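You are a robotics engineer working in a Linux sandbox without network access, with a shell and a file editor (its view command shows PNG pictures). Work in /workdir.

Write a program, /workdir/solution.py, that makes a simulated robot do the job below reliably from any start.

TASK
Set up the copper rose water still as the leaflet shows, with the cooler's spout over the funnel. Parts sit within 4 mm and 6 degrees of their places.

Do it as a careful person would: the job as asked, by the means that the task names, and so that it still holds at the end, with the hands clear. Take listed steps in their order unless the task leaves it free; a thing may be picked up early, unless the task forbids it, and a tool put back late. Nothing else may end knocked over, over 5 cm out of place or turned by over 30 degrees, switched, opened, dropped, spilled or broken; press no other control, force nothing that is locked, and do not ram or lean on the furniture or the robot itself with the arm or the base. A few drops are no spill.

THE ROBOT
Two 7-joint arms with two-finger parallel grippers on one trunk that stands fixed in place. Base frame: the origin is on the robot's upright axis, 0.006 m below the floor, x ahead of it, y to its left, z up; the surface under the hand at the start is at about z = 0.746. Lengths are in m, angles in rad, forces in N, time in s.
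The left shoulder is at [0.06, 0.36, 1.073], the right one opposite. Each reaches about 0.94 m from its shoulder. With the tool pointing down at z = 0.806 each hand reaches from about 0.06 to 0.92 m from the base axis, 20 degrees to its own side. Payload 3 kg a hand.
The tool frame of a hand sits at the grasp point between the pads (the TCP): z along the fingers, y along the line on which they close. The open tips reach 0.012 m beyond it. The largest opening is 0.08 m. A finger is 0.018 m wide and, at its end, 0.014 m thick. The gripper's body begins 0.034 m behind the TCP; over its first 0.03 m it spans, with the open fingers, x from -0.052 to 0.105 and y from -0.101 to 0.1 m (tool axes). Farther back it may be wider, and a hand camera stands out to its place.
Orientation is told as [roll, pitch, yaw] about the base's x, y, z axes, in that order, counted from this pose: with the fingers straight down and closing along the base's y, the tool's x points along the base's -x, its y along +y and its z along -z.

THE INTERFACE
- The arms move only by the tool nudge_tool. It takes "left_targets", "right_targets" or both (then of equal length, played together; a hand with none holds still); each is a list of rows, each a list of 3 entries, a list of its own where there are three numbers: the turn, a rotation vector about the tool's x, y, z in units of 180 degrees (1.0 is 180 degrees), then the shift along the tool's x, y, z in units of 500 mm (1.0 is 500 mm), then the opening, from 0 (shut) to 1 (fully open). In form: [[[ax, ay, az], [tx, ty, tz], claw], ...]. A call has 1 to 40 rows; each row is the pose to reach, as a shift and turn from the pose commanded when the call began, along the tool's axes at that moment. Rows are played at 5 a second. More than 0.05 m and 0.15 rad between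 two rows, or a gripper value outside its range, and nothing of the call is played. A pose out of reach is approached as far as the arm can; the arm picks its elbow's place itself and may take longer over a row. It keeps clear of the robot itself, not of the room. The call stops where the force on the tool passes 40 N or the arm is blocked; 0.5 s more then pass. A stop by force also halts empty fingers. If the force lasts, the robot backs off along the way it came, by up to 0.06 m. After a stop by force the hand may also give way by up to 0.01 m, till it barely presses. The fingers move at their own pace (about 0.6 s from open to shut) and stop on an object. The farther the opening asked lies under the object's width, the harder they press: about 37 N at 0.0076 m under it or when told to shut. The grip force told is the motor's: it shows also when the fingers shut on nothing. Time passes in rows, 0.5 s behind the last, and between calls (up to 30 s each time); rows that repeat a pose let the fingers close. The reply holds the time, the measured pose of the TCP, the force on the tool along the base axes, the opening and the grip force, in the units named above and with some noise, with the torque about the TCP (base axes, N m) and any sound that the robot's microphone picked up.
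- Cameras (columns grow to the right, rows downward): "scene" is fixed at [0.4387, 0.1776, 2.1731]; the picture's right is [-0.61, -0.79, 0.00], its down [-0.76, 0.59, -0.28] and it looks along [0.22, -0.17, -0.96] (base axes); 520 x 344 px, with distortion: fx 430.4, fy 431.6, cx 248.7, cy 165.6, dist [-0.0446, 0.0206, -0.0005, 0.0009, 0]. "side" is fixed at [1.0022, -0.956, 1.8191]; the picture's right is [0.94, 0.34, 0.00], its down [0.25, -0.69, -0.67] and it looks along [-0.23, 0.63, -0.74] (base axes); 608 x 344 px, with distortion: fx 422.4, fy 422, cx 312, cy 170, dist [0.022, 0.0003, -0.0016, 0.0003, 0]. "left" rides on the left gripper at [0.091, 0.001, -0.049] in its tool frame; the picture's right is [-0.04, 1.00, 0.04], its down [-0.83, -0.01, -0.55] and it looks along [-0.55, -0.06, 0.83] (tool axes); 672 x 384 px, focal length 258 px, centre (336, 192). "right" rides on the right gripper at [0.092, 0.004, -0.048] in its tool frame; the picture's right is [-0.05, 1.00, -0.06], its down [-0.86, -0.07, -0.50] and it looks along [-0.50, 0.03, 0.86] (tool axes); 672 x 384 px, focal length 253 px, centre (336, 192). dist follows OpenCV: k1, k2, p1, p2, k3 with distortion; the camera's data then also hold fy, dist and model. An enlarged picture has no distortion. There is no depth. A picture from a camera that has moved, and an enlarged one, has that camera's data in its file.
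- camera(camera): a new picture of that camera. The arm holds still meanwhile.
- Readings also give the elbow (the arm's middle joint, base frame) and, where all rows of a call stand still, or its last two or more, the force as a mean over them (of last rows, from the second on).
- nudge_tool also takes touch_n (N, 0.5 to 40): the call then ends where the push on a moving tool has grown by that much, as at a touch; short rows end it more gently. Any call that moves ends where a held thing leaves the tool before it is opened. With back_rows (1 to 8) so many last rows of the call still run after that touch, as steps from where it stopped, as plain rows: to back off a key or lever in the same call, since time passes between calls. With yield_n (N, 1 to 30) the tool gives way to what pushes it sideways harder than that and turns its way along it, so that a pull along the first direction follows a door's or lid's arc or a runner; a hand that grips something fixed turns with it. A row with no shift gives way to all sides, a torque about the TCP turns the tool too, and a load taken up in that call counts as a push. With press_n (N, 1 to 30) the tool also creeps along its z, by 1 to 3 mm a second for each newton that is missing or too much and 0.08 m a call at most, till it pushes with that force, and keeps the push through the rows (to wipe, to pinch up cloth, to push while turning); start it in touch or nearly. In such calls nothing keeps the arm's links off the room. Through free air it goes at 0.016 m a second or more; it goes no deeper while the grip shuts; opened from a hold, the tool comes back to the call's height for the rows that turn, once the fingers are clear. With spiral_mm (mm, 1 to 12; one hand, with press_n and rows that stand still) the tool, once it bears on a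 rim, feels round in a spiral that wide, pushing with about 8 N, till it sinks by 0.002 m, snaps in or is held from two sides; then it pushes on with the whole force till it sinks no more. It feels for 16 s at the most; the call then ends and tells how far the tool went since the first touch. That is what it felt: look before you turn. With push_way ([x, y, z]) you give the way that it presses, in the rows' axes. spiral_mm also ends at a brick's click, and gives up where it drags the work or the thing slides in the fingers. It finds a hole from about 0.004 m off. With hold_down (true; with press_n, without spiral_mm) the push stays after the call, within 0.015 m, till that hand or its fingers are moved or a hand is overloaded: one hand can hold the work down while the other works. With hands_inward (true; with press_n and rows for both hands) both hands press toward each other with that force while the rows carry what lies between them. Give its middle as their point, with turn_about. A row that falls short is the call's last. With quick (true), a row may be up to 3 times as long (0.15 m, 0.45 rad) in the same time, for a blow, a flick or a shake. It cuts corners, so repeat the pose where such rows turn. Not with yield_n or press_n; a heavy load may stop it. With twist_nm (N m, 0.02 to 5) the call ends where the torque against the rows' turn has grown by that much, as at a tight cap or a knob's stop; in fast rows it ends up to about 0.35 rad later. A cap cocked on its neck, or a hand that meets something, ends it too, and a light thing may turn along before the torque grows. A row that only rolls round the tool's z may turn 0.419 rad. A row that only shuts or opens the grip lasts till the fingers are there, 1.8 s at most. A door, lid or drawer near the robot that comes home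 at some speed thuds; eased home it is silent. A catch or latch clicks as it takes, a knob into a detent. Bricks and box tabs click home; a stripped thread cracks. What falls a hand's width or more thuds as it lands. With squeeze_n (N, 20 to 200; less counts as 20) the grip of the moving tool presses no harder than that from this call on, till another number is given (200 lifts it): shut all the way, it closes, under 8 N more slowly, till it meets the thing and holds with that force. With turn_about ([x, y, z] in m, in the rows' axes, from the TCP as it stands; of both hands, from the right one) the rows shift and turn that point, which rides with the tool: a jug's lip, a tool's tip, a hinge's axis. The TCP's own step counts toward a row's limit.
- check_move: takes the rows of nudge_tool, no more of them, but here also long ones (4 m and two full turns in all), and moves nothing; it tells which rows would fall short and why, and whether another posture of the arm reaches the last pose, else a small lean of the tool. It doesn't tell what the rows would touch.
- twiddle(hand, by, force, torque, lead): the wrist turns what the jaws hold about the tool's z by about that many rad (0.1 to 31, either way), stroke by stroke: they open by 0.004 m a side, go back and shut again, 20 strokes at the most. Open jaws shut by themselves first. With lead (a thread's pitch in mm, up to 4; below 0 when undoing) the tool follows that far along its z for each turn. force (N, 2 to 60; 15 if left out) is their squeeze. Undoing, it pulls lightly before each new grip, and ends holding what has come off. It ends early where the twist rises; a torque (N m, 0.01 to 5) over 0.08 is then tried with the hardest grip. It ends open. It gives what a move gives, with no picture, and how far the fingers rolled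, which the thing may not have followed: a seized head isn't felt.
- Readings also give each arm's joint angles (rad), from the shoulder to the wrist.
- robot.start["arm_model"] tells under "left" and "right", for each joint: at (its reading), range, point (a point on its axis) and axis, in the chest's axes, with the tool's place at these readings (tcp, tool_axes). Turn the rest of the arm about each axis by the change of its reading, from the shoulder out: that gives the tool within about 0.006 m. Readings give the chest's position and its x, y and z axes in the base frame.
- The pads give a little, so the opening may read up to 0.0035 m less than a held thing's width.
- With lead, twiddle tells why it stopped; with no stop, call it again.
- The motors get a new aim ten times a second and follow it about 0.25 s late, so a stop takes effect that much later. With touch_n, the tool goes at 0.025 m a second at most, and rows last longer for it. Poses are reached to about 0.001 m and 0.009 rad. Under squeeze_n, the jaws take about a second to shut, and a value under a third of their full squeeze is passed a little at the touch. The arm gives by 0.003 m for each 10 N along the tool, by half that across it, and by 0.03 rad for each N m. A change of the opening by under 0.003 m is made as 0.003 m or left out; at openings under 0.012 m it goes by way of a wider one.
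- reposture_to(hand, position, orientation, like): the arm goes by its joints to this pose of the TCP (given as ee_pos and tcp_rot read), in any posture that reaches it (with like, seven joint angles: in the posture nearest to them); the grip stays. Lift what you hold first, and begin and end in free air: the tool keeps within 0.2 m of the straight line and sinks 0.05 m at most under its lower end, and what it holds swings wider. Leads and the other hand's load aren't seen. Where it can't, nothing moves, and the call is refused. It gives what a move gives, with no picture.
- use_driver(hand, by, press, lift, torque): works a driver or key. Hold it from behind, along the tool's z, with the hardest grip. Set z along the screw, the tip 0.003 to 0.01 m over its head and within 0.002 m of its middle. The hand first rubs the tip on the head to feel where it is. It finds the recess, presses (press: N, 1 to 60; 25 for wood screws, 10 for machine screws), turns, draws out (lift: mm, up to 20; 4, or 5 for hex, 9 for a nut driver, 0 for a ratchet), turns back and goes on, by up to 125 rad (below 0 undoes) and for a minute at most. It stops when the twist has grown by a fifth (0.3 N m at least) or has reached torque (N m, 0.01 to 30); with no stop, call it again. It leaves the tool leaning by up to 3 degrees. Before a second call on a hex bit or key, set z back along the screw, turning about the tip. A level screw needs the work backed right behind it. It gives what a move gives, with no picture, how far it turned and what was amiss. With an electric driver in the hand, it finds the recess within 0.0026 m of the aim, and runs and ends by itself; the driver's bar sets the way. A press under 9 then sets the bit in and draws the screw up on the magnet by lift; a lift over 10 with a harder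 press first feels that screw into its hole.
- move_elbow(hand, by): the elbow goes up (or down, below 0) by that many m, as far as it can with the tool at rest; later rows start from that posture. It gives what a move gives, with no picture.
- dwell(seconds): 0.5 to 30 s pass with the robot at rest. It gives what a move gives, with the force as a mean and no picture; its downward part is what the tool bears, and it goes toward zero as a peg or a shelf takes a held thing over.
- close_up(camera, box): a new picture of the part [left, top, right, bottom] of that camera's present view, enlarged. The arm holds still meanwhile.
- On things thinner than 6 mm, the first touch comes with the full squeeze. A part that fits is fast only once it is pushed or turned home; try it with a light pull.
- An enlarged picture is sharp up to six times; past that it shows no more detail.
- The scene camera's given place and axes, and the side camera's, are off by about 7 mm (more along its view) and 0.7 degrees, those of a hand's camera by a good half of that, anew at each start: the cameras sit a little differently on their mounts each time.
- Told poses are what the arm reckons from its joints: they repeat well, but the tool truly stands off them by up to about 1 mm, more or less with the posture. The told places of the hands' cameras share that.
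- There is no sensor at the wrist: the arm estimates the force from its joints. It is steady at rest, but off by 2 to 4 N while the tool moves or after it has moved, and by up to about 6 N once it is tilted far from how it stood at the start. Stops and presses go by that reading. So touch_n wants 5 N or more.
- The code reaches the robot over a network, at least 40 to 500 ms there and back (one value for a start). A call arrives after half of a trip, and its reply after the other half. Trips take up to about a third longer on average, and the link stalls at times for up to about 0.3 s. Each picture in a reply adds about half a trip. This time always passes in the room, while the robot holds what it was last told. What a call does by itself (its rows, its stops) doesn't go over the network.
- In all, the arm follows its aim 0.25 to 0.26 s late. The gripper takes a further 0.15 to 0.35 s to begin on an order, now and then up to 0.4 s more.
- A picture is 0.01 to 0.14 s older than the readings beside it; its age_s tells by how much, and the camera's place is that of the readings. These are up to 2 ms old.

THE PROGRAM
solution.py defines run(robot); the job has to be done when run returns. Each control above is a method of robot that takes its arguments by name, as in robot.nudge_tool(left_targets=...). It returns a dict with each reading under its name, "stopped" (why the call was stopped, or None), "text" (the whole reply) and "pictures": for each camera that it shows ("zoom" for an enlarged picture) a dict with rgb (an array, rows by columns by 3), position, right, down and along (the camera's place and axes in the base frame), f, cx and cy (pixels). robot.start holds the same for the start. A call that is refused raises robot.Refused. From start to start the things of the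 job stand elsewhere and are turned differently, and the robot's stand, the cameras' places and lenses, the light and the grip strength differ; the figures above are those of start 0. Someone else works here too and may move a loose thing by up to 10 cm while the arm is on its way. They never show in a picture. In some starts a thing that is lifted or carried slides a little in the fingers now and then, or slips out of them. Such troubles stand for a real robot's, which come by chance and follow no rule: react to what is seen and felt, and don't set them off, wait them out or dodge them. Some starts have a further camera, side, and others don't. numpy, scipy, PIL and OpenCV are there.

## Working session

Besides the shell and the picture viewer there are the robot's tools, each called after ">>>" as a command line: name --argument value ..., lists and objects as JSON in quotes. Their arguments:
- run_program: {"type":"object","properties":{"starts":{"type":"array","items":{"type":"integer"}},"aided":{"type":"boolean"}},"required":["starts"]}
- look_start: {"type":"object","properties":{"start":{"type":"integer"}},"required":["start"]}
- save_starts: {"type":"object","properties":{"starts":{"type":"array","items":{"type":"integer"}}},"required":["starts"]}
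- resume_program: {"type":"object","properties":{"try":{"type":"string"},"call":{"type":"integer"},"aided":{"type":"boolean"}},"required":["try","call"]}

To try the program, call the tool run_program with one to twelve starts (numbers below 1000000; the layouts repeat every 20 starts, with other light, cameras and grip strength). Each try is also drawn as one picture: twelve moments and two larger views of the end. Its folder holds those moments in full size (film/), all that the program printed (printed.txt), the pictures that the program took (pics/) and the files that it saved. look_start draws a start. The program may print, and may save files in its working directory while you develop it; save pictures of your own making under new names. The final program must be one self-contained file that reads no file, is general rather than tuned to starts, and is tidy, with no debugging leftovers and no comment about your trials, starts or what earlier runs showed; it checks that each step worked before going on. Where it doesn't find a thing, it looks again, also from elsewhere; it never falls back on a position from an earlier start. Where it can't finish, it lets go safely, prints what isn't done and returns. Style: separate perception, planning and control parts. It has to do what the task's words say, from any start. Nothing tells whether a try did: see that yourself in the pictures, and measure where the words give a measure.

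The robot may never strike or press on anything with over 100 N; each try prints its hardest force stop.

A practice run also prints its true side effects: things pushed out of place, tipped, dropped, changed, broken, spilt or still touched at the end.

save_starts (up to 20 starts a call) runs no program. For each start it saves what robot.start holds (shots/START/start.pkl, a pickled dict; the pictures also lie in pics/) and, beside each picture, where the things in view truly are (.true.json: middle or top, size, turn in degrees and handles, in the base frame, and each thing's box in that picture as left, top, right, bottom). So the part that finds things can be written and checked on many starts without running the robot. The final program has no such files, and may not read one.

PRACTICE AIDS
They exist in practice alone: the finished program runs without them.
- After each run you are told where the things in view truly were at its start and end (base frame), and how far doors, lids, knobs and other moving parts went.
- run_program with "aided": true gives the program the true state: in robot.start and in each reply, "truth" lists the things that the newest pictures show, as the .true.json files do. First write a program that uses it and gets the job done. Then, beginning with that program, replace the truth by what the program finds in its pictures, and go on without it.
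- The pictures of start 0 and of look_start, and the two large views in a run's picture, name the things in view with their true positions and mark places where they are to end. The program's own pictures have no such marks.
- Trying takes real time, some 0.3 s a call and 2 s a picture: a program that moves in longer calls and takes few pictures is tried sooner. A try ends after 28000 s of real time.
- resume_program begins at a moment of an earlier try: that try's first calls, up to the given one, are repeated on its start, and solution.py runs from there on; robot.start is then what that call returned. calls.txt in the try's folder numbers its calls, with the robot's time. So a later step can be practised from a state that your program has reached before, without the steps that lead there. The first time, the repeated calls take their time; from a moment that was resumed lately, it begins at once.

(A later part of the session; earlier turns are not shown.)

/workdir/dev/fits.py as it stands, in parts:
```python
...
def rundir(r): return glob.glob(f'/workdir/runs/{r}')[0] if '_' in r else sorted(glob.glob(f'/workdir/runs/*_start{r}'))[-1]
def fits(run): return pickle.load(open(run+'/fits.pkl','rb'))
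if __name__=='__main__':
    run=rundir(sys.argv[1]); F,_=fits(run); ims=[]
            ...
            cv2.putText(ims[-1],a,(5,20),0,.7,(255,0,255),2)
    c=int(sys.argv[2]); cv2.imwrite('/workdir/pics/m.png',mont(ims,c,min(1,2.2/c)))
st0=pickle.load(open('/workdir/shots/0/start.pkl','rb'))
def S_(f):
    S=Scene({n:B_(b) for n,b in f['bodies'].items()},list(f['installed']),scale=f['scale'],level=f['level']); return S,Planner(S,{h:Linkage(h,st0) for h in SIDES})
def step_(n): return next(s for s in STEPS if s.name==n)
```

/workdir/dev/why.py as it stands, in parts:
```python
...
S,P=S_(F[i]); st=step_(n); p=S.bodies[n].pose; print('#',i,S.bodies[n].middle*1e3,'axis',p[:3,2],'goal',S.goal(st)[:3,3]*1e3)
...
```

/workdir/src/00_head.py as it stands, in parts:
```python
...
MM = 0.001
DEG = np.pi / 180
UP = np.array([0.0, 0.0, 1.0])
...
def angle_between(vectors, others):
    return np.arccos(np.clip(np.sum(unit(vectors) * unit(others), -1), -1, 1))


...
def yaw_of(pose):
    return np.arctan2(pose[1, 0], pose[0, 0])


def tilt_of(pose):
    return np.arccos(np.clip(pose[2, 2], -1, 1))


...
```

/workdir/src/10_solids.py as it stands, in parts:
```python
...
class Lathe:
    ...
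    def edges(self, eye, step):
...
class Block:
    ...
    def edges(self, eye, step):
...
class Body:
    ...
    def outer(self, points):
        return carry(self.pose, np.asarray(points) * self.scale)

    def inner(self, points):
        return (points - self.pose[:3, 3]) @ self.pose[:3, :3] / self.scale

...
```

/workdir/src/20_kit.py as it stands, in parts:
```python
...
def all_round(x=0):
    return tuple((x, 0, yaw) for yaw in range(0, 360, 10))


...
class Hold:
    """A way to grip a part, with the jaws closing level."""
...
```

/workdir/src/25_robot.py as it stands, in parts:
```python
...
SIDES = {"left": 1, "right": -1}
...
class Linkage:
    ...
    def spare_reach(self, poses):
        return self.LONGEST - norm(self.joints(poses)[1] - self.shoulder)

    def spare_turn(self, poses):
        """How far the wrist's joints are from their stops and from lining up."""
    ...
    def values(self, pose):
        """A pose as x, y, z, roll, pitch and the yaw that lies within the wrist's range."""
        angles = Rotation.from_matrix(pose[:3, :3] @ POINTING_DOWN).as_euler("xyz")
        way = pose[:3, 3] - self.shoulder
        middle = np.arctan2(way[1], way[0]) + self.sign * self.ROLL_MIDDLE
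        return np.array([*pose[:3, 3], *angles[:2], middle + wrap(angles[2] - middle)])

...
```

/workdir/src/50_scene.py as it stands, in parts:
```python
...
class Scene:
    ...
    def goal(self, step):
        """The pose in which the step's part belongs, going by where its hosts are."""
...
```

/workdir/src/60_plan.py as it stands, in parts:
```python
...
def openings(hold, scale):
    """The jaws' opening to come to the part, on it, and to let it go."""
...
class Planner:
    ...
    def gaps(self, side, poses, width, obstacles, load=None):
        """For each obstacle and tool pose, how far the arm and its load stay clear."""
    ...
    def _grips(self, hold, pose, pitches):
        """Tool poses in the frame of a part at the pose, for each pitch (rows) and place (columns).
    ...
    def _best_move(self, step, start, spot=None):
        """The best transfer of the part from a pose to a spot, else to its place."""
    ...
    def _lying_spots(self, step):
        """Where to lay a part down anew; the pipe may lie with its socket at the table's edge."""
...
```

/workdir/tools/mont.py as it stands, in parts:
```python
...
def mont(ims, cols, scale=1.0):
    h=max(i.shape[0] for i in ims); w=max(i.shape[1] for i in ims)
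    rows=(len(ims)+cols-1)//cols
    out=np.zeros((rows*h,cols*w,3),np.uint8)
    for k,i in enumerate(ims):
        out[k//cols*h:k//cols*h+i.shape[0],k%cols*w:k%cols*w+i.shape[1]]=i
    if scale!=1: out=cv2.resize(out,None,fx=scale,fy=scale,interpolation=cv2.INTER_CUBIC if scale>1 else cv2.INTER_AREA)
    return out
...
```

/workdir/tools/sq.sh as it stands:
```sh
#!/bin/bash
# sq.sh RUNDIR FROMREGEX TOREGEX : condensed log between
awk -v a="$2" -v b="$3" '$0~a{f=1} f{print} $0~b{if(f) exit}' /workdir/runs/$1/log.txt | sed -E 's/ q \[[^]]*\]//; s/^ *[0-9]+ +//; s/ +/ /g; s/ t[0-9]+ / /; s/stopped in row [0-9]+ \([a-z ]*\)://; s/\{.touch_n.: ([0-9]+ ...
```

>>> run_program --starts '[1010,2001,3002,4003,1004,9005,7006,2007]' --aided true

```text
start 1010: the program ran to its end; ended at 2708 s after 992 calls; force stops 0; side effects: sl head on the floor; picture: runs/023_start1010/film.png
truly, at the start (base frame, m): spirit burner middle [0.691, 0.407, 0.76], turned -110.0 degrees; tripod leg middle [0.901, -0.324, 0.79], turned 102.0 degrees; tripod leg middle [0.894, -0.281, 0.79], turned 98.0 degrees; tripod leg middle [0.887, -0.237, 0.79], turned -141.0 degrees; tripod ring middle [0.771, 0.278, 0.745], turned -95.0 degrees; copper boiler middle [0.852, 0.42, 0.775], turned -51.0 degrees; sieve plate middle [0.601, 0.082, 0.775], turned -56.0 degrees; copper column middle [0.673, 0.184, 0.771], turned -51.0 degrees; petal sieve middle [0.614, 0.369, 0.767], turned -74.0 degrees; copper dome middle [0.616, -0.04, 0.772], turned -137.0 degrees; wooden pillar middle [0.637, -0.386, 0.808], turned 78.0 degrees; blue phial middle [0.746, -0.447, 0.771], turned -90.0 degrees; small funnel middle [0.652, -0.319, 0.769], turned -150.0 degrees; copper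 cooler middle [0.637, -0.134, 0.777], turned -93.0 degrees; cooling coil middle [0.797, -0.27, 0.782], turned -43.0 degrees; swan neck pipe middle [0.578, 0.234, 0.793], turned -99.0 degrees
truly, at the end (base frame, m): spirit burner middle [0.756, 0.03, 0.781], turned -31.0 degrees; tripod leg middle [0.723, 0.07, 0.79], turned 18.0 degrees; tripod leg middle [0.737, -0.017, 0.79], turned -150.0 degrees; tripod leg middle [0.805, 0.038, 0.79], turned -165.0 degrees; tripod ring middle [0.764, 0.031, 0.829], turned -81.0 degrees; copper boiler middle [0.756, 0.029, 0.858], turned -52.0 degrees; sieve plate middle [0.758, 0.028, 0.862], turned -58.0 degrees; copper column middle [0.756, 0.028, 0.911], turned 18.0 degrees; petal sieve middle [0.758, 0.028, 0.929], turned 111.0 degrees; copper dome middle [0.354, 0.307, 0.025], turned -8.0 degrees; wooden pillar middle [0.637, -0.386, 0.808], turned 78.0 degrees; blue phial middle [0.746, -0.447, 0.771], turned -90.0 degrees; small funnel middle [0.652, -0.319, 0.769], turned -150.0 degrees; copper cooler middle [0.637, -0.134, 0.777], turned -93.0 degrees; cooling coil middle [0.797, -0.27, 0.782], turned -43.0 degrees; swan neck pipe middle [0.578, 0.234, 0.793], turned -99.0 degrees
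Setback: dropped for a test.
Setback: dropped for a test.
Setback: the third leg slipped out of the fingers.
Setback: dropped for a test.
Setback: dropped for a test.
Setback: the dome was not found.
Setback: the dome was not found.
Setback: the dome was not found.
Setback: the dome was not found.
Setback: the dome was not found.
Not done: dome, phial, pillar, funnel, cooler, coil, pipe, thermometer.

start 2001: the program ran to its end; ended at 1893 s after 783 calls; force stops 0; side effects: none; picture: runs/023_start2001/film.png
truly, at the start (base frame, m): spirit burner middle [0.721, -0.474, 0.764], turned -131.0 degrees; tripod leg middle [0.622, -0.368, 0.795], turned -29.0 degrees; tripod leg middle [0.612, -0.412, 0.795], turned 137.0 degrees; tripod leg middle [0.601, -0.455, 0.795], turned 157.0 degrees; tripod ring middle [0.865, 0.096, 0.749], turned -99.0 degrees; copper boiler middle [0.896, 0.288, 0.78], turned -75.0 degrees; sieve plate middle [0.655, -0.036, 0.78], turned -88.0 degrees; copper column middle [0.643, 0.28, 0.775], turned -103.0 degrees; petal sieve middle [0.589, -0.191, 0.771], turned -96.0 degrees; copper dome middle [0.725, 0.118, 0.776], turned -97.0 degrees; wooden pillar middle [0.879, -0.419, 0.813], turned -118.0 degrees; blue phial middle [0.738, 0.227, 0.775], turned -125.0 degrees; small funnel middle [0.855, -0.485, 0.773], turned 42.0 degrees; copper cooler middle [0.694, -0.382, 0.781], turned -99.0 degrees; cooling coil middle [0.752, -0.558, 0.786], turned -89.0 degrees; swan neck pipe middle [0.626, 0.115, 0.798], turned -85.0 degrees
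truly, at the end (base frame, m): spirit burner middle [0.826, -0.062, 0.786], turned 44.0 degrees; tripod leg middle [0.787, -0.098, 0.795], turned -10.0 degrees; tripod leg middle [0.814, -0.012, 0.795], turned 63.0 degrees; tripod leg middle [0.875, -0.078, 0.795], turned 72.0 degrees; tripod ring middle [0.833, -0.065, 0.835], turned -107.0 degrees; copper boiler middle [0.826, -0.062, 0.863], turned -131.0 degrees; sieve plate middle [0.825, -0.061, 0.867], turned 87.0 degrees; copper column middle [0.827, -0.063, 0.918], turned 49.0 degrees; petal sieve middle [0.827, -0.062, 0.936], turned 94.0 degrees; copper dome middle [0.827, -0.063, 0.969], turned -104.0 degrees; wooden pillar middle [0.892, -0.271, 0.764], turned -180.0 degrees; blue phial middle [0.771, -0.241, 0.797], turned -122.0 degrees; small funnel middle [0.855, -0.485, 0.773], turned 42.0 degrees; copper cooler middle [0.694, -0.382, 0.781], turned -99.0 degrees; cooling coil middle [0.752, -0.558, 0.786], turned -89.0 degrees; swan neck pipe middle [0.626, 0.115, 0.798], turned -85.0 degrees
Setback: dropped for a test.
Setback: the third leg slipped out of the fingers.
Setback: dropped for a test.
Setback: no hand can bring the pillar to its place.
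Setback: no hand can bring the pillar to its place.
Setback: no hand can bring the pillar to its place.
Setback: no hand can bring the pillar to its place.
Setback: no hand can bring the pillar to its place.
Not done: pillar, funnel, cooler, coil, pipe, thermometer.

start 3002: the program ran to its end; ended at 1176 s after 467 calls; force stops 0; side effects: none; picture: runs/023_start3002/film.png
truly, at the start (base frame, m): spirit burner middle [0.729, 0.13, 0.764], turned -95.0 degrees; tripod leg middle [0.612, 0.187, 0.794], turned 4.0 degrees; tripod leg middle [0.607, 0.144, 0.794], turned -45.0 degrees; tripod leg middle [0.602, 0.101, 0.794], turned 49.0 degrees; tripod ring middle [0.866, 0.139, 0.749], turned -107.0 degrees; copper boiler middle [0.859, 0.288, 0.779], turned -77.0 degrees; sieve plate middle [0.662, 0.302, 0.779], turned -81.0 degrees; copper column middle [0.755, 0.311, 0.774], turned -90.0 degrees; petal sieve middle [0.61, -0.109, 0.77], turned -130.0 degrees; copper dome middle [0.685, -0.459, 0.775], turned -90.0 degrees; wooden pillar middle [0.638, -0.226, 0.811], turned -88.0 degrees; blue phial middle [0.736, -0.515, 0.774], turned -95.0 degrees; small funnel middle [0.606, -0.285, 0.772], turned -33.0 degrees; copper cooler middle [0.74, -0.364, 0.781], turned -78.0 degrees; cooling coil middle [0.661, 0.023, 0.785], turned -85.0 degrees; swan neck pipe middle [0.817, -0.42, 0.797], turned -86.0 degrees
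truly, at the end (base frame, m): spirit burner middle [0.827, -0.046, 0.785], turned -102.0 degrees; tripod leg middle [0.806, -0.001, 0.794], turned 105.0 degrees; tripod leg middle [0.797, -0.087, 0.794], turned -25.0 degrees; tripod leg middle [0.877, -0.052, 0.794], turned -20.0 degrees; tripod ring middle [0.834, -0.048, 0.832], turned -96.0 degrees; copper boiler middle [0.979, 0.167, 0.779], turned -105.0 degrees; sieve plate middle [0.662, 0.302, 0.779], turned -81.0 degrees; copper column middle [0.755, 0.311, 0.774], turned -90.0 degrees; petal sieve middle [0.61, -0.109, 0.77], turned -130.0 degrees; copper dome middle [0.685, -0.459, 0.775], turned -90.0 degrees; wooden pillar middle [0.638, -0.226, 0.811], turned -88.0 degrees; blue phial middle [0.736, -0.515, 0.774], turned -95.0 degrees; small funnel middle [0.606, -0.285, 0.772], turned -33.0 degrees; copper cooler middle [0.74, -0.364, 0.781], turned -78.0 degrees; cooling coil middle [0.661, 0.023, 0.785], turned -85.0 degrees; swan neck pipe middle [0.817, -0.42, 0.797], turned -86.0 degrees
Setback: the left hand was stopped on its way.
Setback: the boiler is not where it was.
Setback: no hand can bring the boiler to its place.
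Setback: no hand can bring the boiler to its place.
Setback: no hand can bring the boiler to its place.
Setback: no hand can bring the boiler to its place.
Not done: boiler, sieve plate, column, petal sieve, dome, phial, pillar, funnel, cooler, coil, pipe, thermometer.

start 4003: the program ran to its end; ended at 1530 s after 614 calls; force stops 0; side effects: none; picture: runs/023_start4003/film.png
truly, at the start (base frame, m): spirit burner middle [0.723, 0.107, 0.753], turned -82.0 degrees; tripod leg middle [0.611, 0.189, 0.782], turned 72.0 degrees; tripod leg middle [0.623, 0.149, 0.782], turned -57.0 degrees; tripod leg middle [0.635, 0.109, 0.782], turned 65.0 degrees; tripod ring middle [0.896, 0.161, 0.739], turned -96.0 degrees; copper boiler middle [0.927, 0.264, 0.768], turned -131.0 degrees; sieve plate middle [0.648, 0.051, 0.768], turned -65.0 degrees; copper column middle [0.64, -0.203, 0.763], turned -130.0 degrees; petal sieve middle [0.736, 0.206, 0.759], turned -91.0 degrees; copper dome middle [0.615, 0.334, 0.764], turned -96.0 degrees; wooden pillar middle [0.839, -0.288, 0.798], turned -16.0 degrees; blue phial middle [0.781, -0.535, 0.763], turned -124.0 degrees; small funnel middle [0.82, -0.35, 0.761], turned -179.0 degrees; copper cooler middle [0.712, -0.337, 0.769], turned -97.0 degrees; cooling coil middle [0.696, -0.45, 0.774], turned -126.0 degrees; swan neck pipe middle [0.601, -0.379, 0.785], turned -92.0 degrees
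truly, at the end (base frame, m): spirit burner middle [0.825, 0.006, 0.773], turned 45.0 degrees; tripod leg middle [0.871, -0.005, 0.782], turned 143.0 degrees; tripod leg middle [0.791, -0.028, 0.782], turned -29.0 degrees; tripod leg middle [0.811, 0.053, 0.782], turned -68.0 degrees; tripod ring middle [0.832, 0.005, 0.819], turned -104.0 degrees; copper boiler middle [0.825, 0.007, 0.846], turned -105.0 degrees; sieve plate middle [0.824, 0.005, 0.849], turned 91.0 degrees; copper column middle [0.825, 0.006, 0.897], turned 85.0 degrees; petal sieve middle [0.824, 0.005, 0.913], turned 45.0 degrees; copper dome middle [0.825, 0.006, 0.944], turned 59.0 degrees; wooden pillar middle [0.83, -0.219, 0.774], turned 7.0 degrees; blue phial middle [0.782, -0.163, 0.784], turned -128.0 degrees; small funnel middle [0.82, -0.35, 0.761], turned -179.0 degrees; copper cooler middle [0.712, -0.337, 0.769], turned -97.0 degrees; cooling coil middle [0.696, -0.45, 0.774], turned -126.0 degrees; swan neck pipe middle [0.601, -0.379, 0.785], turned -92.0 degrees
Setback: dropped for a test.
Setback: no hand can bring the pillar to its place.
Setback: no hand can bring the pillar to its place.
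Setback: no hand can bring the pillar to its place.
Setback: no hand can bring the pillar to its place.
Setback: no hand can bring the pillar to its place.
Not done: pillar, funnel, cooler, coil, pipe, thermometer.

start 1004: the program ran to its end; ended at 2908 s after 1018 calls; force stops 0; side effects: none; picture: runs/023_start1004/film.png
truly, at the start (base frame, m): spirit burner middle [0.712, 0.118, 0.758], turned -83.0 degrees; tripod leg middle [0.6, -0.315, 0.789], turned -77.0 degrees; tripod leg middle [0.588, -0.357, 0.789], turned -143.0 degrees; tripod leg middle [0.575, -0.399, 0.789], turned 126.0 degrees; tripod ring middle [0.846, 0.1, 0.744], turned -115.0 degrees; copper boiler middle [0.725, -0.325, 0.774], turned -87.0 degrees; sieve plate middle [0.64, 0.304, 0.774], turned -114.0 degrees; copper column middle [0.691, -0.567, 0.769], turned -136.0 degrees; petal sieve middle [0.664, 0.01, 0.765], turned -92.0 degrees; copper dome middle [0.734, 0.274, 0.77], turned -90.0 degrees; wooden pillar middle [0.865, -0.392, 0.806], turned 128.0 degrees; blue phial middle [0.655, -0.056, 0.769], turned -69.0 degrees; small funnel middle [0.846, -0.457, 0.767], turned 63.0 degrees; copper cooler middle [0.869, 0.295, 0.775], turned -83.0 degrees; cooling coil middle [0.744, -0.445, 0.78], turned -71.0 degrees; swan neck pipe middle [0.634, 0.146, 0.792], turned -112.0 degrees
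truly, at the end (base frame, m): spirit burner middle [0.836, -0.048, 0.78], turned 170.0 degrees; tripod leg middle [0.815, -0.002, 0.789], turned 128.0 degrees; tripod leg middle [0.804, -0.088, 0.789], turned -36.0 degrees; tripod leg middle [0.885, -0.055, 0.789], turned 60.0 degrees; tripod ring middle [0.843, -0.049, 0.828], turned -97.0 degrees; copper boiler middle [0.835, -0.048, 0.856], turned 95.0 degrees; copper column middle [0.835, -0.049, 0.909], turned 37.0 degrees; petal sieve middle [0.835, -0.048, 0.927], turned 41.0 degrees; copper dome middle [0.835, -0.048, 0.959], turned -91.0 degrees; wooden pillar middle [0.82, -0.169, 0.804], turned 177.0 degrees; blue phial middle [0.813, -0.229, 0.791], turned -66.0 degrees; small funnel middle [0.814, -0.229, 0.826], turned 56.0 degrees; copper cooler middle [0.818, -0.186, 0.889], turned -96.0 degrees; cooling coil middle [0.821, -0.169, 0.91], turned -48.0 degrees; swan neck pipe middle [0.828, -0.109, 0.986], turned -96.0 degrees; thermometer middle [0.829, -0.089, 1.032], turned -4.0 degrees
Setback: dropped for a test.
Setback: dropped for a test.
Setback: dropped for a test.
Setback: dropped for a test.
Setback: dropped for a test.
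Setback: dropped for a test.
The still is set up.

start 9005: the program ran to its end; ended at 2250 s after 915 calls; force stops 0; side effects: none; picture: runs/023_start9005/film.png
truly, at the start (base frame, m): spirit burner middle [0.696, 0.177, 0.75], turned -80.0 degrees; tripod leg middle [0.623, 0.232, 0.779], turned 10.0 degrees; tripod leg middle [0.616, 0.19, 0.779], turned 150.0 degrees; tripod leg middle [0.608, 0.148, 0.779], turned -76.0 degrees; tripod ring middle [0.823, 0.183, 0.735], turned -103.0 degrees; copper boiler middle [0.847, 0.336, 0.765], turned -133.0 degrees; sieve plate middle [0.68, 0.081, 0.765], turned -69.0 degrees; copper column middle [0.611, 0.33, 0.76], turned -102.0 degrees; petal sieve middle [0.67, -0.054, 0.756], turned -83.0 degrees; copper dome middle [0.714, 0.288, 0.761], turned -103.0 degrees; wooden pillar middle [0.843, -0.31, 0.796], turned -38.0 degrees; blue phial middle [0.775, -0.502, 0.76], turned -52.0 degrees; small funnel middle [0.884, -0.362, 0.758], turned 123.0 degrees; copper cooler middle [0.723, -0.278, 0.766], turned -105.0 degrees; cooling coil middle [0.757, -0.39, 0.771], turned -120.0 degrees; swan neck pipe middle [0.62, -0.237, 0.782], turned -80.0 degrees
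truly, at the end (base frame, m): spirit burner middle [0.799, -0.002, 0.771], turned 69.0 degrees; tripod leg middle [0.775, 0.041, 0.779], turned 79.0 degrees; tripod leg middle [0.774, -0.044, 0.779], turned 178.0 degrees; tripod leg middle [0.848, -0.002, 0.779], turned 173.0 degrees; tripod ring middle [0.796, -0.009, 0.817], turned 149.0 degrees; copper boiler middle [0.8, -0.002, 0.844], turned -154.0 degrees; sieve plate middle [0.8, -0.002, 0.848], turned 120.0 degrees; copper column middle [0.8, -0.002, 0.897], turned 57.0 degrees; petal sieve middle [0.8, -0.002, 0.914], turned -174.0 degrees; copper dome middle [0.799, -0.002, 0.945], turned 56.0 degrees; wooden pillar middle [0.797, -0.121, 0.794], turned 13.0 degrees; blue phial middle [0.797, -0.18, 0.781], turned -32.0 degrees; small funnel middle [0.797, -0.181, 0.815], turned -117.0 degrees; copper cooler middle [0.797, -0.138, 0.877], turned -91.0 degrees; cooling coil middle [0.839, -0.765, 0.755], turned 91.0 degrees; swan neck pipe middle [0.62, -0.237, 0.782], turned -80.0 degrees
Setback: dropped for a test.
Setback: the coil was not found.
Setback: the coil was not found.
Setback: the coil was not found.
Setback: the coil was not found.
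Setback: the coil was not found.
Not done: coil, pipe, thermometer.

start 7006: the program ran to its end; ended at 1944 s after 817 calls; force stops 0; side effects: none; picture: runs/023_start7006/film.png
truly, at the start (base frame, m): spirit burner middle [0.72, -0.545, 0.754], turned -88.0 degrees; tripod leg middle [0.606, 0.234, 0.785], turned 102.0 degrees; tripod leg middle [0.605, 0.19, 0.785], turned 145.0 degrees; tripod leg middle [0.604, 0.146, 0.785], turned -73.0 degrees; tripod ring middle [0.85, 0.199, 0.74], turned -72.0 degrees; copper boiler middle [0.862, 0.323, 0.77], turned -101.0 degrees; sieve plate middle [0.639, 0.316, 0.77], turned -72.0 degrees; copper column middle [0.658, -0.184, 0.765], turned -101.0 degrees; petal sieve middle [0.731, 0.357, 0.761], turned -85.0 degrees; copper dome middle [0.769, -0.408, 0.766], turned -74.0 degrees; wooden pillar middle [0.596, -0.377, 0.802], turned 45.0 degrees; blue phial middle [0.683, 0.172, 0.765], turned -57.0 degrees; small funnel middle [0.596, -0.308, 0.763], turned -20.0 degrees; copper cooler middle [0.79, -0.307, 0.772], turned -95.0 degrees; cooling coil middle [0.612, 0.086, 0.776], turned -77.0 degrees; swan neck pipe middle [0.912, -0.373, 0.788], turned 54.0 degrees
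truly, at the end (base frame, m): spirit burner middle [0.795, -0.003, 0.776], turned 88.0 degrees; tripod leg middle [0.766, 0.037, 0.785], turned 27.0 degrees; tripod leg middle [0.775, -0.05, 0.785], turned 2.0 degrees; tripod ring middle [0.804, -0.003, 0.824], turned -84.0 degrees; copper boiler middle [0.795, -0.003, 0.852], turned -125.0 degrees; sieve plate middle [0.795, -0.004, 0.856], turned 84.0 degrees; copper column middle [0.795, -0.004, 0.906], turned 95.0 degrees; petal sieve middle [0.795, -0.004, 0.924], turned 71.0 degrees; copper dome middle [0.795, -0.003, 0.956], turned 132.0 degrees; wooden pillar middle [0.808, -0.126, 0.8], turned 171.0 degrees; blue phial middle [0.815, -0.186, 0.787], turned -141.0 degrees; small funnel middle [0.816, -0.186, 0.822], turned -25.0 degrees; copper cooler middle [0.81, -0.143, 0.886], turned -84.0 degrees; cooling coil middle [0.808, -0.125, 0.907], turned -41.0 degrees; swan neck pipe middle [0.802, -0.064, 0.983], turned -84.0 degrees; thermometer middle [0.799, -0.043, 1.029], turned -145.0 degrees
Setback: the burner slipped out of the fingers.
Setback: dropped for a test.
Setback: dropped for a test.
The still is set up.

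start 2007: the program ran to its end; ended at 2489 s after 951 calls; force stops 0; side effects: none; picture: runs/023_start2007/film.png
truly, at the start (base frame, m): spirit burner middle [0.722, -0.421, 0.761], turned -58.0 degrees; tripod leg middle [0.588, 0.33, 0.791], turned -178.0 degrees; tripod leg middle [0.616, 0.295, 0.791], turned 5.0 degrees; tripod leg middle [0.643, 0.26, 0.791], turned 125.0 degrees; tripod ring middle [0.86, 0.301, 0.746], turned -86.0 degrees; copper boiler middle [0.868, 0.48, 0.777], turned -100.0 degrees; sieve plate middle [0.612, 0.152, 0.777], turned -74.0 degrees; copper column middle [0.741, 0.328, 0.772], turned -130.0 degrees; petal sieve middle [0.826, -0.27, 0.768], turned -111.0 degrees; copper dome middle [0.574, 0.442, 0.773], turned -80.0 degrees; wooden pillar middle [0.7, -0.218, 0.809], turned 141.0 degrees; blue phial middle [0.757, 0.431, 0.772], turned -75.0 degrees; small funnel middle [0.678, -0.283, 0.77], turned 112.0 degrees; copper cooler middle [0.829, -0.16, 0.778], turned -65.0 degrees; cooling coil middle [0.646, 0.012, 0.783], turned -103.0 degrees; swan neck pipe middle [0.951, -0.214, 0.794], turned -81.0 degrees
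truly, at the end (base frame, m): spirit burner middle [0.817, 0.141, 0.783], turned 0.0 degrees; tripod leg middle [0.786, 0.183, 0.791], turned 161.0 degrees; tripod leg middle [0.797, 0.094, 0.791], turned -87.0 degrees; tripod ring middle [0.826, 0.142, 0.831], turned -83.0 degrees; copper boiler middle [0.819, 0.142, 0.859], turned -103.0 degrees; sieve plate middle [0.82, 0.141, 0.863], turned 94.0 degrees; copper column middle [0.818, 0.141, 0.914], turned -172.0 degrees; petal sieve middle [0.819, 0.14, 0.931], turned -153.0 degrees; copper dome middle [0.818, 0.141, 0.964], turned 127.0 degrees; wooden pillar middle [0.833, 0.019, 0.807], turned 108.0 degrees; blue phial middle [0.84, -0.043, 0.793], turned 145.0 degrees; small funnel middle [0.84, -0.043, 0.829], turned 71.0 degrees; copper cooler middle [0.835, 0.001, 0.894], turned -84.0 degrees; cooling coil middle [0.834, 0.018, 0.914], turned 124.0 degrees; swan neck pipe middle [0.769, -0.186, 0.748], turned -109.0 degrees; thermometer middle [0.658, -0.344, 0.762], turned 34.0 degrees
Setback: dropped for a test.
Setback: the hand met something on its way down to the sieve plate.
Setback: dropped for a test.
Setback: dropped for a test.
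Setback: no hand can bring the pipe to its place.
Setback: no hand can bring the pipe to its place.
Setback: no hand can bring the pipe to its place.
Setback: no hand can bring the pipe to its place.
Setback: no hand can bring the pipe to its place.
Not done: pipe, thermometer.
```

```bash
cd /workdir; grep -HE 'NOTE (FORCED|SLIPOUT)|NOTE fallen.* q 0.(5[5-9]|[6-9])' runs/023_*/log.txt | sed -E 's/runs.023_start//; s/.log.txt: *[0-9]+ +NOTE//; s/ +/ /g' | awk '{k=$1 $2 $4; if ($2!="fallen" || $4=="LEG" || c[k]++<1) print}' | cut -c1-90; tools/sq.sh 023_start3002 '== boiler' 'no hand' | grep -vE '^mv c[0-9]+ [lr] n[0-9]+ \[.* 1[01][0-9][0-9]\.[0-9 ]\]' | cut -c1-125 | head -50
```

```text
1004 FORCED first leg c107 [ 575.3 -396.9 883.2] fall 98
1004 fallen #16 LEG q 0.90 [ 576. -398.1 788.5] tilt 0
1004 FORCED second leg c205 [ 609.1 -275.4 846.5] fall 61
1004 fallen #32 LEG q 0.83 [ 609.7 -274.7 784.8] tilt 0
1004 FORCED third leg c294 [ 599. -317.8 845.4] fall 60
1004 fallen #48 LEG q 0.92 [ 598.1 -317.1 789.1] tilt 7
1004 FORCED dome c552 [752. 178.9 800.4] fall 30
1004 fallen #107 DOME q 0.80 [751.9 178.3 769.6] tilt 0
1004 FORCED funnel c705 [ 780.7 -304.2 812.3] fall 55
1004 fallen #141 FUNNEL q 0.80 [ 786.9 -331.1 750.9] tilt 62
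1004 FORCED thermometer c913 [ 754.4 -151.4 997.2] fall 243
1004 fallen #189 THERMOMETER q 0.80 [ 754.9 -151.5 775.1] tilt 1
1010 FORCED first leg c107 [ 902. -219.5 819.6] fall 34
1010 fallen #19 LEG q 0.95 [ 598.2 -213. 785.6] tilt 0
1010 FORCED second leg c216 [ 740.8 -148.2 847.3] fall 61
1010 fallen #35 LEG q 0.88 [ 741.8 -148.1 807.1] tilt 0
1010 SLIPOUT third leg c294 [ 893.7 -280.9 864.5]
1010 fallen #50 LEG q 0.85 [ 894.5 -281.1 789.3] tilt 0
1010 FORCED third leg c365 [737.3 -49.9 833.1] fall 47
1010 FORCED dome c605 [ 740.1 23.6 1012.1] fall 241
2001 FORCED burner c82 [ 805.4 -324.9 822.1] fall 59
2001 fallen #8 BURNER q 0.80 [ 802.9 -333.7 763.2] tilt 0
2001 SLIPOUT third leg c230 [ 620.4 -367.7 866.6]
2001 fallen #39 LEG q 0.92 [ 621.1 -367.7 794.2] tilt 0
2001 FORCED pillar c565 [ 888.7 -382.6 851. ] fall 47
2001 fallen #124 PILLAR q 0.76 [ 892. -271. 762.7] tilt 90
2007 FORCED burner c72 [ 698. -155. 919.3] fall 160
2007 fallen #8 BURNER q 0.78 [ 698.6 -155.6 759.6] tilt 0
2007 FORCED pillar c548 [ 664.6 -103.5 848.6] fall 48
2007 fallen #125 PILLAR q 0.90 [ 664.2 -103.5 799.9] tilt 0
2007 FORCED pipe c723 [ 799.3 -162.2 840. ] fall 51
2007 fallen #168 PIPE q 0.90 [ 768.9 -185.3 747.2] tilt 90
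3002 SLIPOUT boiler c240 [885.6 97.8 848.1]
3002 fallen #54 BOILER q 0.79 [881.2 168. 779.3] tilt 0
4003 FORCED pillar c397 [ 839.6 -289.1 843.3] fall 52
4003 fallen #98 PILLAR q 0.75 [ 831. -220.8 774.2] tilt 91
7006 SLIPOUT burner c78 [795.6 -3.7 812.1]
7006 fallen #11 BURNER q 0.66 [794.9 -3. 775.5] tilt 0
7006 fallen #12 COOLER q 0.77 [ 842. -283.3 771.6] tilt 0
7006 FORCED funnel c510 [ 707.1 -269.7 803.3] fall 51
7006 fallen #123 FUNNEL q 0.73 [ 727. -262.8 746.8] tilt 62
7006 FORCED thermometer c692 [ 700.7 -103.4 970.6] fall 221
7006 fallen #172 THERMOMETER q 0.75 [ 700.6 -103. 749.9] tilt 0
9005 FORCED coil c478 [ 765.2 -341.1 816.3] fall 45
== boiler left hold 0 cost 2.7 pitch,yaw [ 24. -120.] 
mv c223 l n15 [785.2 0.2 951.6] [ 0.8 5.1 -147.8] F [-0.3 -0.8 1.4] w 79.9 
mv c224 l n15 [779.6 14.3 905. ] [ 0. 23.9 153.6] F [ 1.4 -0.5 0.1] w 79.9 
mv c226 l n8 [748.4 -48.4 906. ] [ 0. 23.9 153.6] F [1.9 0.8 0.6] w 79.9 
fit #48 ring 2 q 0.85 d [-0.4 0. -0.2] at [825.2 -48. 832.1] tilt [-0.1 0. ] yaw 23.8
mv c229 l n19 [822.1 225.5 876.3] [ 0. 23.9 -119.9] F [0.8 2.3 0.4] w 79.9 
fit #49 boiler 1 q 0.84 d [ 0.2 -0.1 -1.3] at [857.9 286.3 777.4] tilt [0. 0.] yaw 0.0
mv c231 l n8 [856.1 285.3 865.2] [ 0. 23.8 -119.9] F [0.8 1.8 0.4] w 74.0 
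mv c232 l n4 T15 [857.6 284.7 865.3] [ 0. 23.8 -119.9] F [0.3 1.8 0.4] w 74.0 
fit #50 boiler 1 q 0.84 d [-0.2 -0.2 0.5] at [857.8 286. 778. ] tilt [0. 0.] yaw 0.0
mv c235 l n13 T10 [857.8 285.1 815.9] [ 0. 23.8 -119.9] F [-0.3 0.1 1.7] w 74.0 
fit #51 boiler 1 q 0.78 d [0.2 0.1 0.4] at [858. 286.1 778.3] tilt [0. 0.] yaw 0.0
mv c237 l n5 [857.7 285.2 815.9] [ 0.1 23.8 -119.8] F [-0.7 -0.2 1.7] w 56.5 
mv c238 l n9 [857.9 284.8 845.7] [ 0.1 23.8 -119.8] F [ 1.1 0.6 -2.4] w 56.5 
load #52 q 0.86 rot [ 0.1 0.1 -0. ] foot [ 0. -0.2 -0.1] tilt [ 0.1 -0.1] 
mv c240 l n23 [885.6 97.8 848.1] [ 0. 23.7 -168.5] F [ 2.3 -0.2 -1.2] w 0.0 STOP  the held thing left the tool;
NOTE SLIPOUT boiler c240 [885.6 97.8 848.1]
SETBACK the left hand was stopped on its way
mv c241 l n13 T14 [885.4 97.9 908.3] [ 0. 23.7 -168.5] F [ 1.3 -0.3 -3.5] w 0.0 
mv c255 l n24 [ 450.1 360.2 1329.9] [-0.2 -0.2 0.2] F [ 1.8 -1. 0.5] w 79.7 
posture c256 [ 450.1 359.8 1330.4] 
mv c258 r n4 T15 [ 600. -379.9 1030.1] [-0.2 0.1 -0.2] F [-2.2 -0.1 1.8] w 79.9 
stock #53 scale 0.9639 level 0.7441 missing ['boiler']
leads boiler [881. 168. 778.7] [825.2 -48. 859.8] [ 795. -129. 805.8] [ 736. -344. 787.2] [767. -27. 805.8] [ 789. -390. 805.
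mv c270 r n22 [ 450.4 -359.7 1329.6] [ 0. 0.2 -0.1] F [-1.1 1. 1.4] w 79.9 
posture c271 [ 450. -359.3 1329.9] 
mv c273 l n14 [846.9 194.7 940.3] [ -0.2 -8.6 -86.1] F [ 0.5 -0.1 0.4] w 79.7 
mv c274 l n4 T15 [849.6 193. 942.3] [ 0.1 -8.5 -85.8] F [-0.2 1.2 1.5] w 79.7 
mv c276 l n19 [861.8 167.8 942.3] [ 0. -8.5 0. ] F [ 1.5 0.9 -0.1] w 79.7 
mv c278 l n19 [827.1 162.8 942.2] [ 0. -8.8 85.9] F [1.1 0.4 0.5] w 79.7 
NOTE fallen #54 BOILER q 0.79 [881.2 168. 779.3] tilt 0
plan #55
== boiler left hold 0 cost 2.8 pitch,yaw [ 24. -167.5] 
mv c280 l n18 [805.5 110.1 942.1] [ 0.3 3.2 -19.9] F [0.8 0.9 1.2] w 79.7 
mv c281 l n18 [791.7 52.1 941.2] [ -0.1 16. -132.1] F [0.1 1.3 0.5] w 79.7 
mv c282 l n17 [779.7 14.2 903.7] [ -0.1 23.8 153.3] F [1.2 0. 0.7] w 79.7 
mv c283 l n4 T15 [779.7 14.1 905.2] [ -0.1 23.8 153.3] F [1.5 0.3 0. ] w 79.7 
mv c285 l n8 [748. -48.1 904.9] [ -0.1 23.8 153.3] F [ 2.7 -0.8 0.2] w 79.7 
fit #56 ring 2 q 0.85 d [-0.1 0.2 -0.1] at [825.1 -47.8 832. ] tilt [-0.1 -0.1] yaw 23.7
mv c287 l n14 [812.5 152.6 877.8] [ 0. 24. -167.6] F [0.5 0.4 0. ] w 79.7 
fit #57 boiler 1 q 0.86 d [ 0.4 -0.2 -1.7] at [881.6 167.9 777.6] tilt [-0. 0.1] yaw -157.6
mv c289 l n8 [879.9 167.8 866.2] [ 0. 24. -167.6] F [ 1.8 0. -0.9] w 74.7 
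fit #58 boiler 1 q 0.89 d [-0.3 -0. 0.5] at [881.3 167.8 778.2] tilt [-0. 0.1] yaw -157.6
mv c291 l n13 T10 [880.4 167.4 816.7] [ 0. 24. -167.6] F [0.8 0.1 0.6] w 74.7 
fit #59 boiler 1 q 0.04 d [-5.3 -9.3 0.3] at [876. 158.6 778.5] tilt [-0. 0.1] yaw -157.6
SETBACK the boiler is not where it was
mv c293 l n13 T14 [880.3 167.5 876.7] [ 0. 24. -167.6] F [ 1.2 -0.7 -1.8] w 74.7 
mv c298 l n4 T15 [ 740.3 370.5 1029.5] [ 0.1 8.8 -89.8] F [0.3 0.3 2.1] w 79.7 
mv c305 l n4 T15 [ 620. 90. 1029.8] [0.1 0.1 0. ] F [2. 1. 1.4] w 79.7 
mv c309 l n23 [ 451.1 359.1 1330.9] [0. 0. 0.] F [0.8 0.6 2.4] w 79.7 
```

```bash
cd /workdir/dev && cat why.py; cat > top.py <<'E'
from fits import *
def top(S,extra=(),k=.55):
    im=np.full((int(720*k),int(1400*k),3),255,np.uint8)
    px=lambda p:np.int32(np.c_[(.65-p[:,1])*1e3*k,(1.15-p[:,0])*1e3*k])
    for n,b in [*S.bodies.items(),*[('*',b) for b in extra]]:
        if n=='walls': continue
        for s in b.shape.solids:
            p=b.outer(s.edges(b.inner(b.middle+[.3,.2,3]),3*MM)[0]); c=(0,0,255) if n=='*' else (0,0,0) if b.upright or n=='leaflet' else (255,0,0)
            for q in px(p): cv2.circle(im,tuple(map(int,q)),0,c)
    return im
if __name__=='__main__':
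    ims=[]
    for r in sys.argv[1:]:
        F,_=fits(rundir(r)); S,P=S_([f for f in F if f['kind']=='plan'][-1]); ims.append(top(S)); cv2.putText(ims[-1],r,(5,20),0,.6,(255,0,255),2)
    cv2.imwrite('/workdir/pics/m.png',mont(ims,2,1))
E
python top.py 2001 4003 2007 9005
```

```text
from fits import *
# why.py START NAME [k]: which obstacles block taking / placing
F,T=fits(rundir(sys.argv[1])); n=sys.argv[2]; i=[i for i,f in enumerate(F) if f['kind']=='plan' and f['name']==n][int(sys.argv[3]) if len(sys.argv)>3 else -1]
S,P=S_(F[i]); st=step_(n); p=S.bodies[n].pose; print('#',i,S.bodies[n].middle*1e3,'axis',p[:3,2],'goal',S.goal(st)[:3,3]*1e3)
k=54+6*round(tilt_of(p)/(6*DEG)); A=np.arange(-k,k+1,6)
for side in SIDES:
  for hold in st.holds:
    G=P._grips(hold,p,A*DEG); print(side,hold.width,'take',A[np.isfinite(P._grip_costs(side,st,hold,G,p).min(1))],'place',A[np.isfinite(P._grip_costs(side,st,hold,G,S.goal(st),True).min(1))])
print('near',{m:round(b.distance(S.bodies[n].filling).min()*1e3) for m,b in S.bodies.items() if m!=n and b.distance(S.bodies[n].filling).min()<.08})
print('stops',[(np.round(s[:2,3]*1e3),round(c,1)) for s,c in P._standing_stops(st)])
```

View /workdir/pics/m.png

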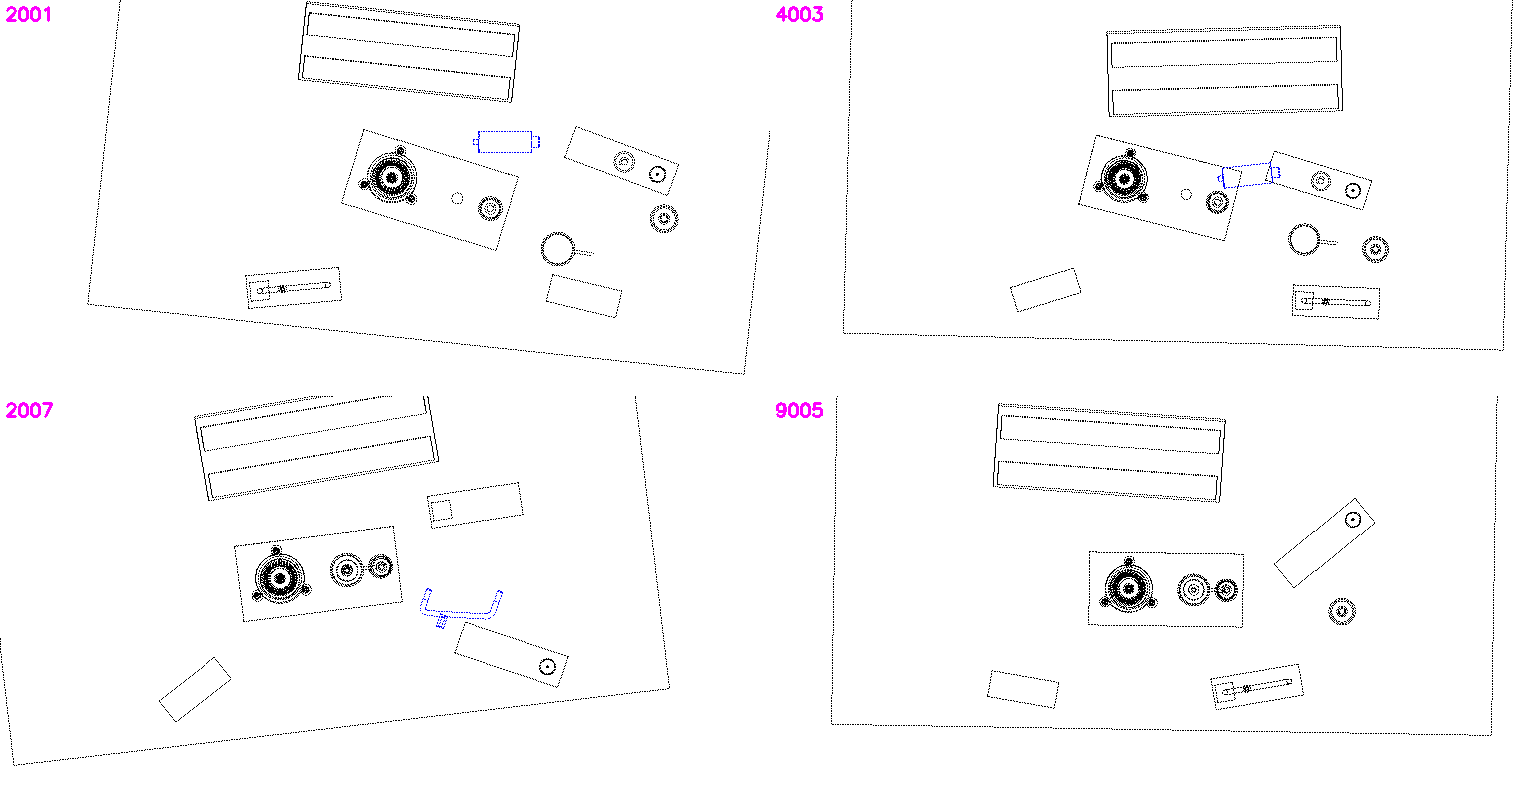

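```bash
cd /workdir && sed -n '1,/^class Linkage/p' src/25_robot.py | sed -n '4,60p'; cd dev; cat > why2.py <<'E'
from fits import *
def diag(S,P,st,holds):
  n=st.name; p=S.bodies[n].pose
  k=54+6*round(tilt_of(p)/(6*DEG)); A=np.arange(-k,k+1,6)
  for side in SIDES:
    L=P.linkages[side]
    for hold in holds:
        G=(p@P._grips(hold,p,A*DEG)).reshape(-1,4,4); lean=angle_between(G[:,:3,2],-UP)
        ok=(L.spare_reach(G)>0)&(L.spare_turn(G)>0)&(lean<60*DEG)&(abs(G[:,2,1])<.5); G=G[ok]
        if not len(G): continue
        g=P.gaps(side,G,openings(replace(hold,gape=7),S.scale)[0],list(S.bodies.values())); j=g.min(0).argmax(); N=[*S.bodies,'arm']
        print(' ',side,hold.width,hold.lowest,'free',(g.min(0)>0).sum(),'level',((g.min(0)>0)&(abs(G[:,2,1])<.3)).sum(),'best',{N[i]:round(g[i,j]*1e3,1) for i in np.argsort(g[:,j])[:2]},f'roll {G[j,2,1]:.2f}')
if __name__=='__main__':
  for r,n,H in [('2001','pillar',[Hold(39.8,z) for z in (92,60,30)]),('4003','pillar',[Hold(39.8,z) for z in (92,60,30)]),('2007','pipe',[step_('pipe').holds[0],Hold(9.4,44),Hold(9.4,14,all_round(125)),Hold(9.4,-2,all_round(125))])]:
    F,_=fits(rundir(r)); S,P=S_([f for f in F if f['kind']=='plan'][-1]); print(r); diag(S,P,step_(n),H)
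E
python why2.py
```

```text
SIDES = {"left": 1, "right": -1}
FULL_OPENING = 0.08
FINGERTIP_THICKNESS = 0.014
PAD_MIDDLE = 0.003
CAMERA = np.array([0.091, 0.0, -0.049])
POINTING_DOWN = np.diag([-1.0, 1.0, -1.0])
FINGER = Shape(Block((-9.3, 0, -5), (9.3, 14, 11)), Block((-10, 5, -22), (10, 21, -5)),
               Block((-10.5, 10, -38), (10.5, 27, -22)))
OPEN_FINGERTIPS = Shape(*(Block((-9.3, min(ys), -4.7), (9.3, max(ys), 9.7))
                          for ys in ((40.4, 49), (49, 54), (-40.4, -49), (-49, -54))))
PARKED_JOINTS = [0, -0.5, 0, 1.9, 0, 1.7, 0]
PARKED_ARM = Shape(Block((-450, -110, -20), (70, 110, 400)))


def tool_poses(values):
    """Tool poses from rows of x, y, z, roll, pitch and yaw."""
    values = np.atleast_2d(values)
    poses = np.tile(np.eye(4), (len(values), 1, 1))
    poses[:, :3, :3] = Rotation.from_euler("xyz", values[:, 3:]).as_matrix() @ POINTING_DOWN
    poses[:, :3, 3] = values[:, :3]
    return poses


def parking(side):
    """Where a hand waits, out of the other one's way."""
    return np.array([0.45, 0.36 * SIDES[side], 1.33])


def fingers(tool, width):
    return [Body(FINGER, tool @ frame(yaw=yaw) @ frame((0, width / 2, 0))) for yaw in (0, np.pi)]


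def hand_balls(width):
    """Balls (x, y, z, radius) that cover the hand; all but the fingertips have a margin."""
    finger = np.vstack([grid([-7.3, 0, 7.3], [2, 12], [10, -2], [2]),
                        [[0, 7, 4, 7], [0, 13, -15, 11], [0, 18, -29, 13]]])
    finger[:, 1] += width / 2 / MM
    body = [grid([-11, 11], np.linspace(-92, 92, 11), [-48], [15]),
            grid([0], np.linspace(-72, 72, 5), [-82], [38]), grid([-41], [-8, 8], [-62, -80], [17]),
            [[91, 0, -49, 25], [70, 0, -65, 12], [50, 0, -75, 12]],
            grid([0], [0], [-130, -170, -210, -250], [56])]
    return np.vstack([finger, finger * [1, -1, 1, 1], *body]) * MM


class Linkage:
2001
  right 39.8 92 free 0 level 0 best {'board': np.float64(-16.6), 'phial': np.float64(-12.2)} roll 0.34
  right 39.8 60 free 0 level 0 best {'board': np.float64(-3.9), 'table': np.float64(-3.6)} roll 0.34
  right 39.8 30 free 0 level 0 best {'board': np.float64(-1.2), 'table': np.float64(-0.8)} roll -0.34
4003
  right 39.8 92 free 0 level 0 best {'phial': np.float64(-1.9), 'pillar': np.float64(1.4)} roll 0.00
  right 39.8 60 free 37 level 26 best {'pillar': np.float64(1.4), 'phial': np.float64(6.8)} roll -0.17
  right 39.8 30 free 31 level 28 best {'pillar': np.float64(1.4), 'small parts rack': np.float64(10.5)} roll -0.17
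2007
  left 13.8 87 free 9 level 9 best {'pipe': np.float64(2.1), 'table': np.float64(3.6)} roll -0.02
  left 9.4 44 free 2 level 2 best {'pipe': np.float64(1.9), 'table': np.float64(4.3)} roll -0.02
  right 13.8 87 free 36 level 36 best {'pipe': np.float64(2.0), 'table': np.float64(3.5)} roll 0.02
  right 9.4 44 free 6 level 6 best {'pipe': np.float64(1.9), 'table': np.float64(4.3)} roll -0.02
  right 9.4 14 free 12 level 12 best {'table': np.float64(1.6), 'pipe': np.float64(2.1)} roll -0.02
  right 9.4 -2 free 12 level 12 best {'table': np.float64(1.5), 'pipe': np.float64(1.8)} roll -0.02
```

```bash
cd /workdir/dev; cat > w3.py <<'E'
from why2 import *
F,_=fits(rundir('2007')); S,P=S_([f for f in F if f['kind']=='plan'][-1]); st=step_('pipe'); p=S.bodies['pipe'].pose
print(p[2], S.goal(st)[:3,3])
for sp in P._lying_spots(st): print(sp[:3,3], round(yaw_of(sp)/DEG), sp[2,1].round(1), round(P._best_move(st,p,sp).cost,1), round(P._best_move(st,sp).cost,1))
E
python w3.py; python why.py 2007 pipe | cut -c1-250 | head -5
```

```text
[-0.02  1.    0.    0.75] [0.82 0.14 0.94]
[0.9  0.45 0.74] -135 1.0 7.5 inf
[ 0.88 -0.38  0.74] -45 1.0 7.0 inf
[ 0.68 -0.09  0.74] 180 1.0 5.8 inf
[ 0.66 -0.4   0.74] -45 1.0 5.4 inf
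[ 0.65 -0.05  0.74] -83 1.0 5.4 inf
[0.65 0.   0.74] -83 1.0 5.4 inf
[0.64 0.05 0.74] -83 1.0 5.4 inf
[0.64 0.1  0.74] -83 1.0 5.4 inf
[0.63 0.15 0.74] -83 1.0 5.4 inf
[0.63 0.2  0.74] -83 1.0 5.4 inf
[0.62 0.25 0.74] -83 1.0 5.6 inf
[0.58 0.55 0.74] -83 1.0 inf inf
# 190 [ 768.97 -185.26  747.01] axis [-0.94  0.33  0.  ] goal [818.26 141.03 942.23]
left 13.8 take [-72 -66 -60  66  72] place [-54 -48 -42 -36 -30 -24 -18 -12  12  18  24  30  36  42  48  54  60  66  72  78]
left 9.4 take [] place []
right 13.8 take [-114 -108 -102  -96  -72  -36   72   96  102  108  114] place [-54 -48 -42 -36 -30  30  36  42  48  54  60  66  72  78]
right 9.4 take [] place []
```

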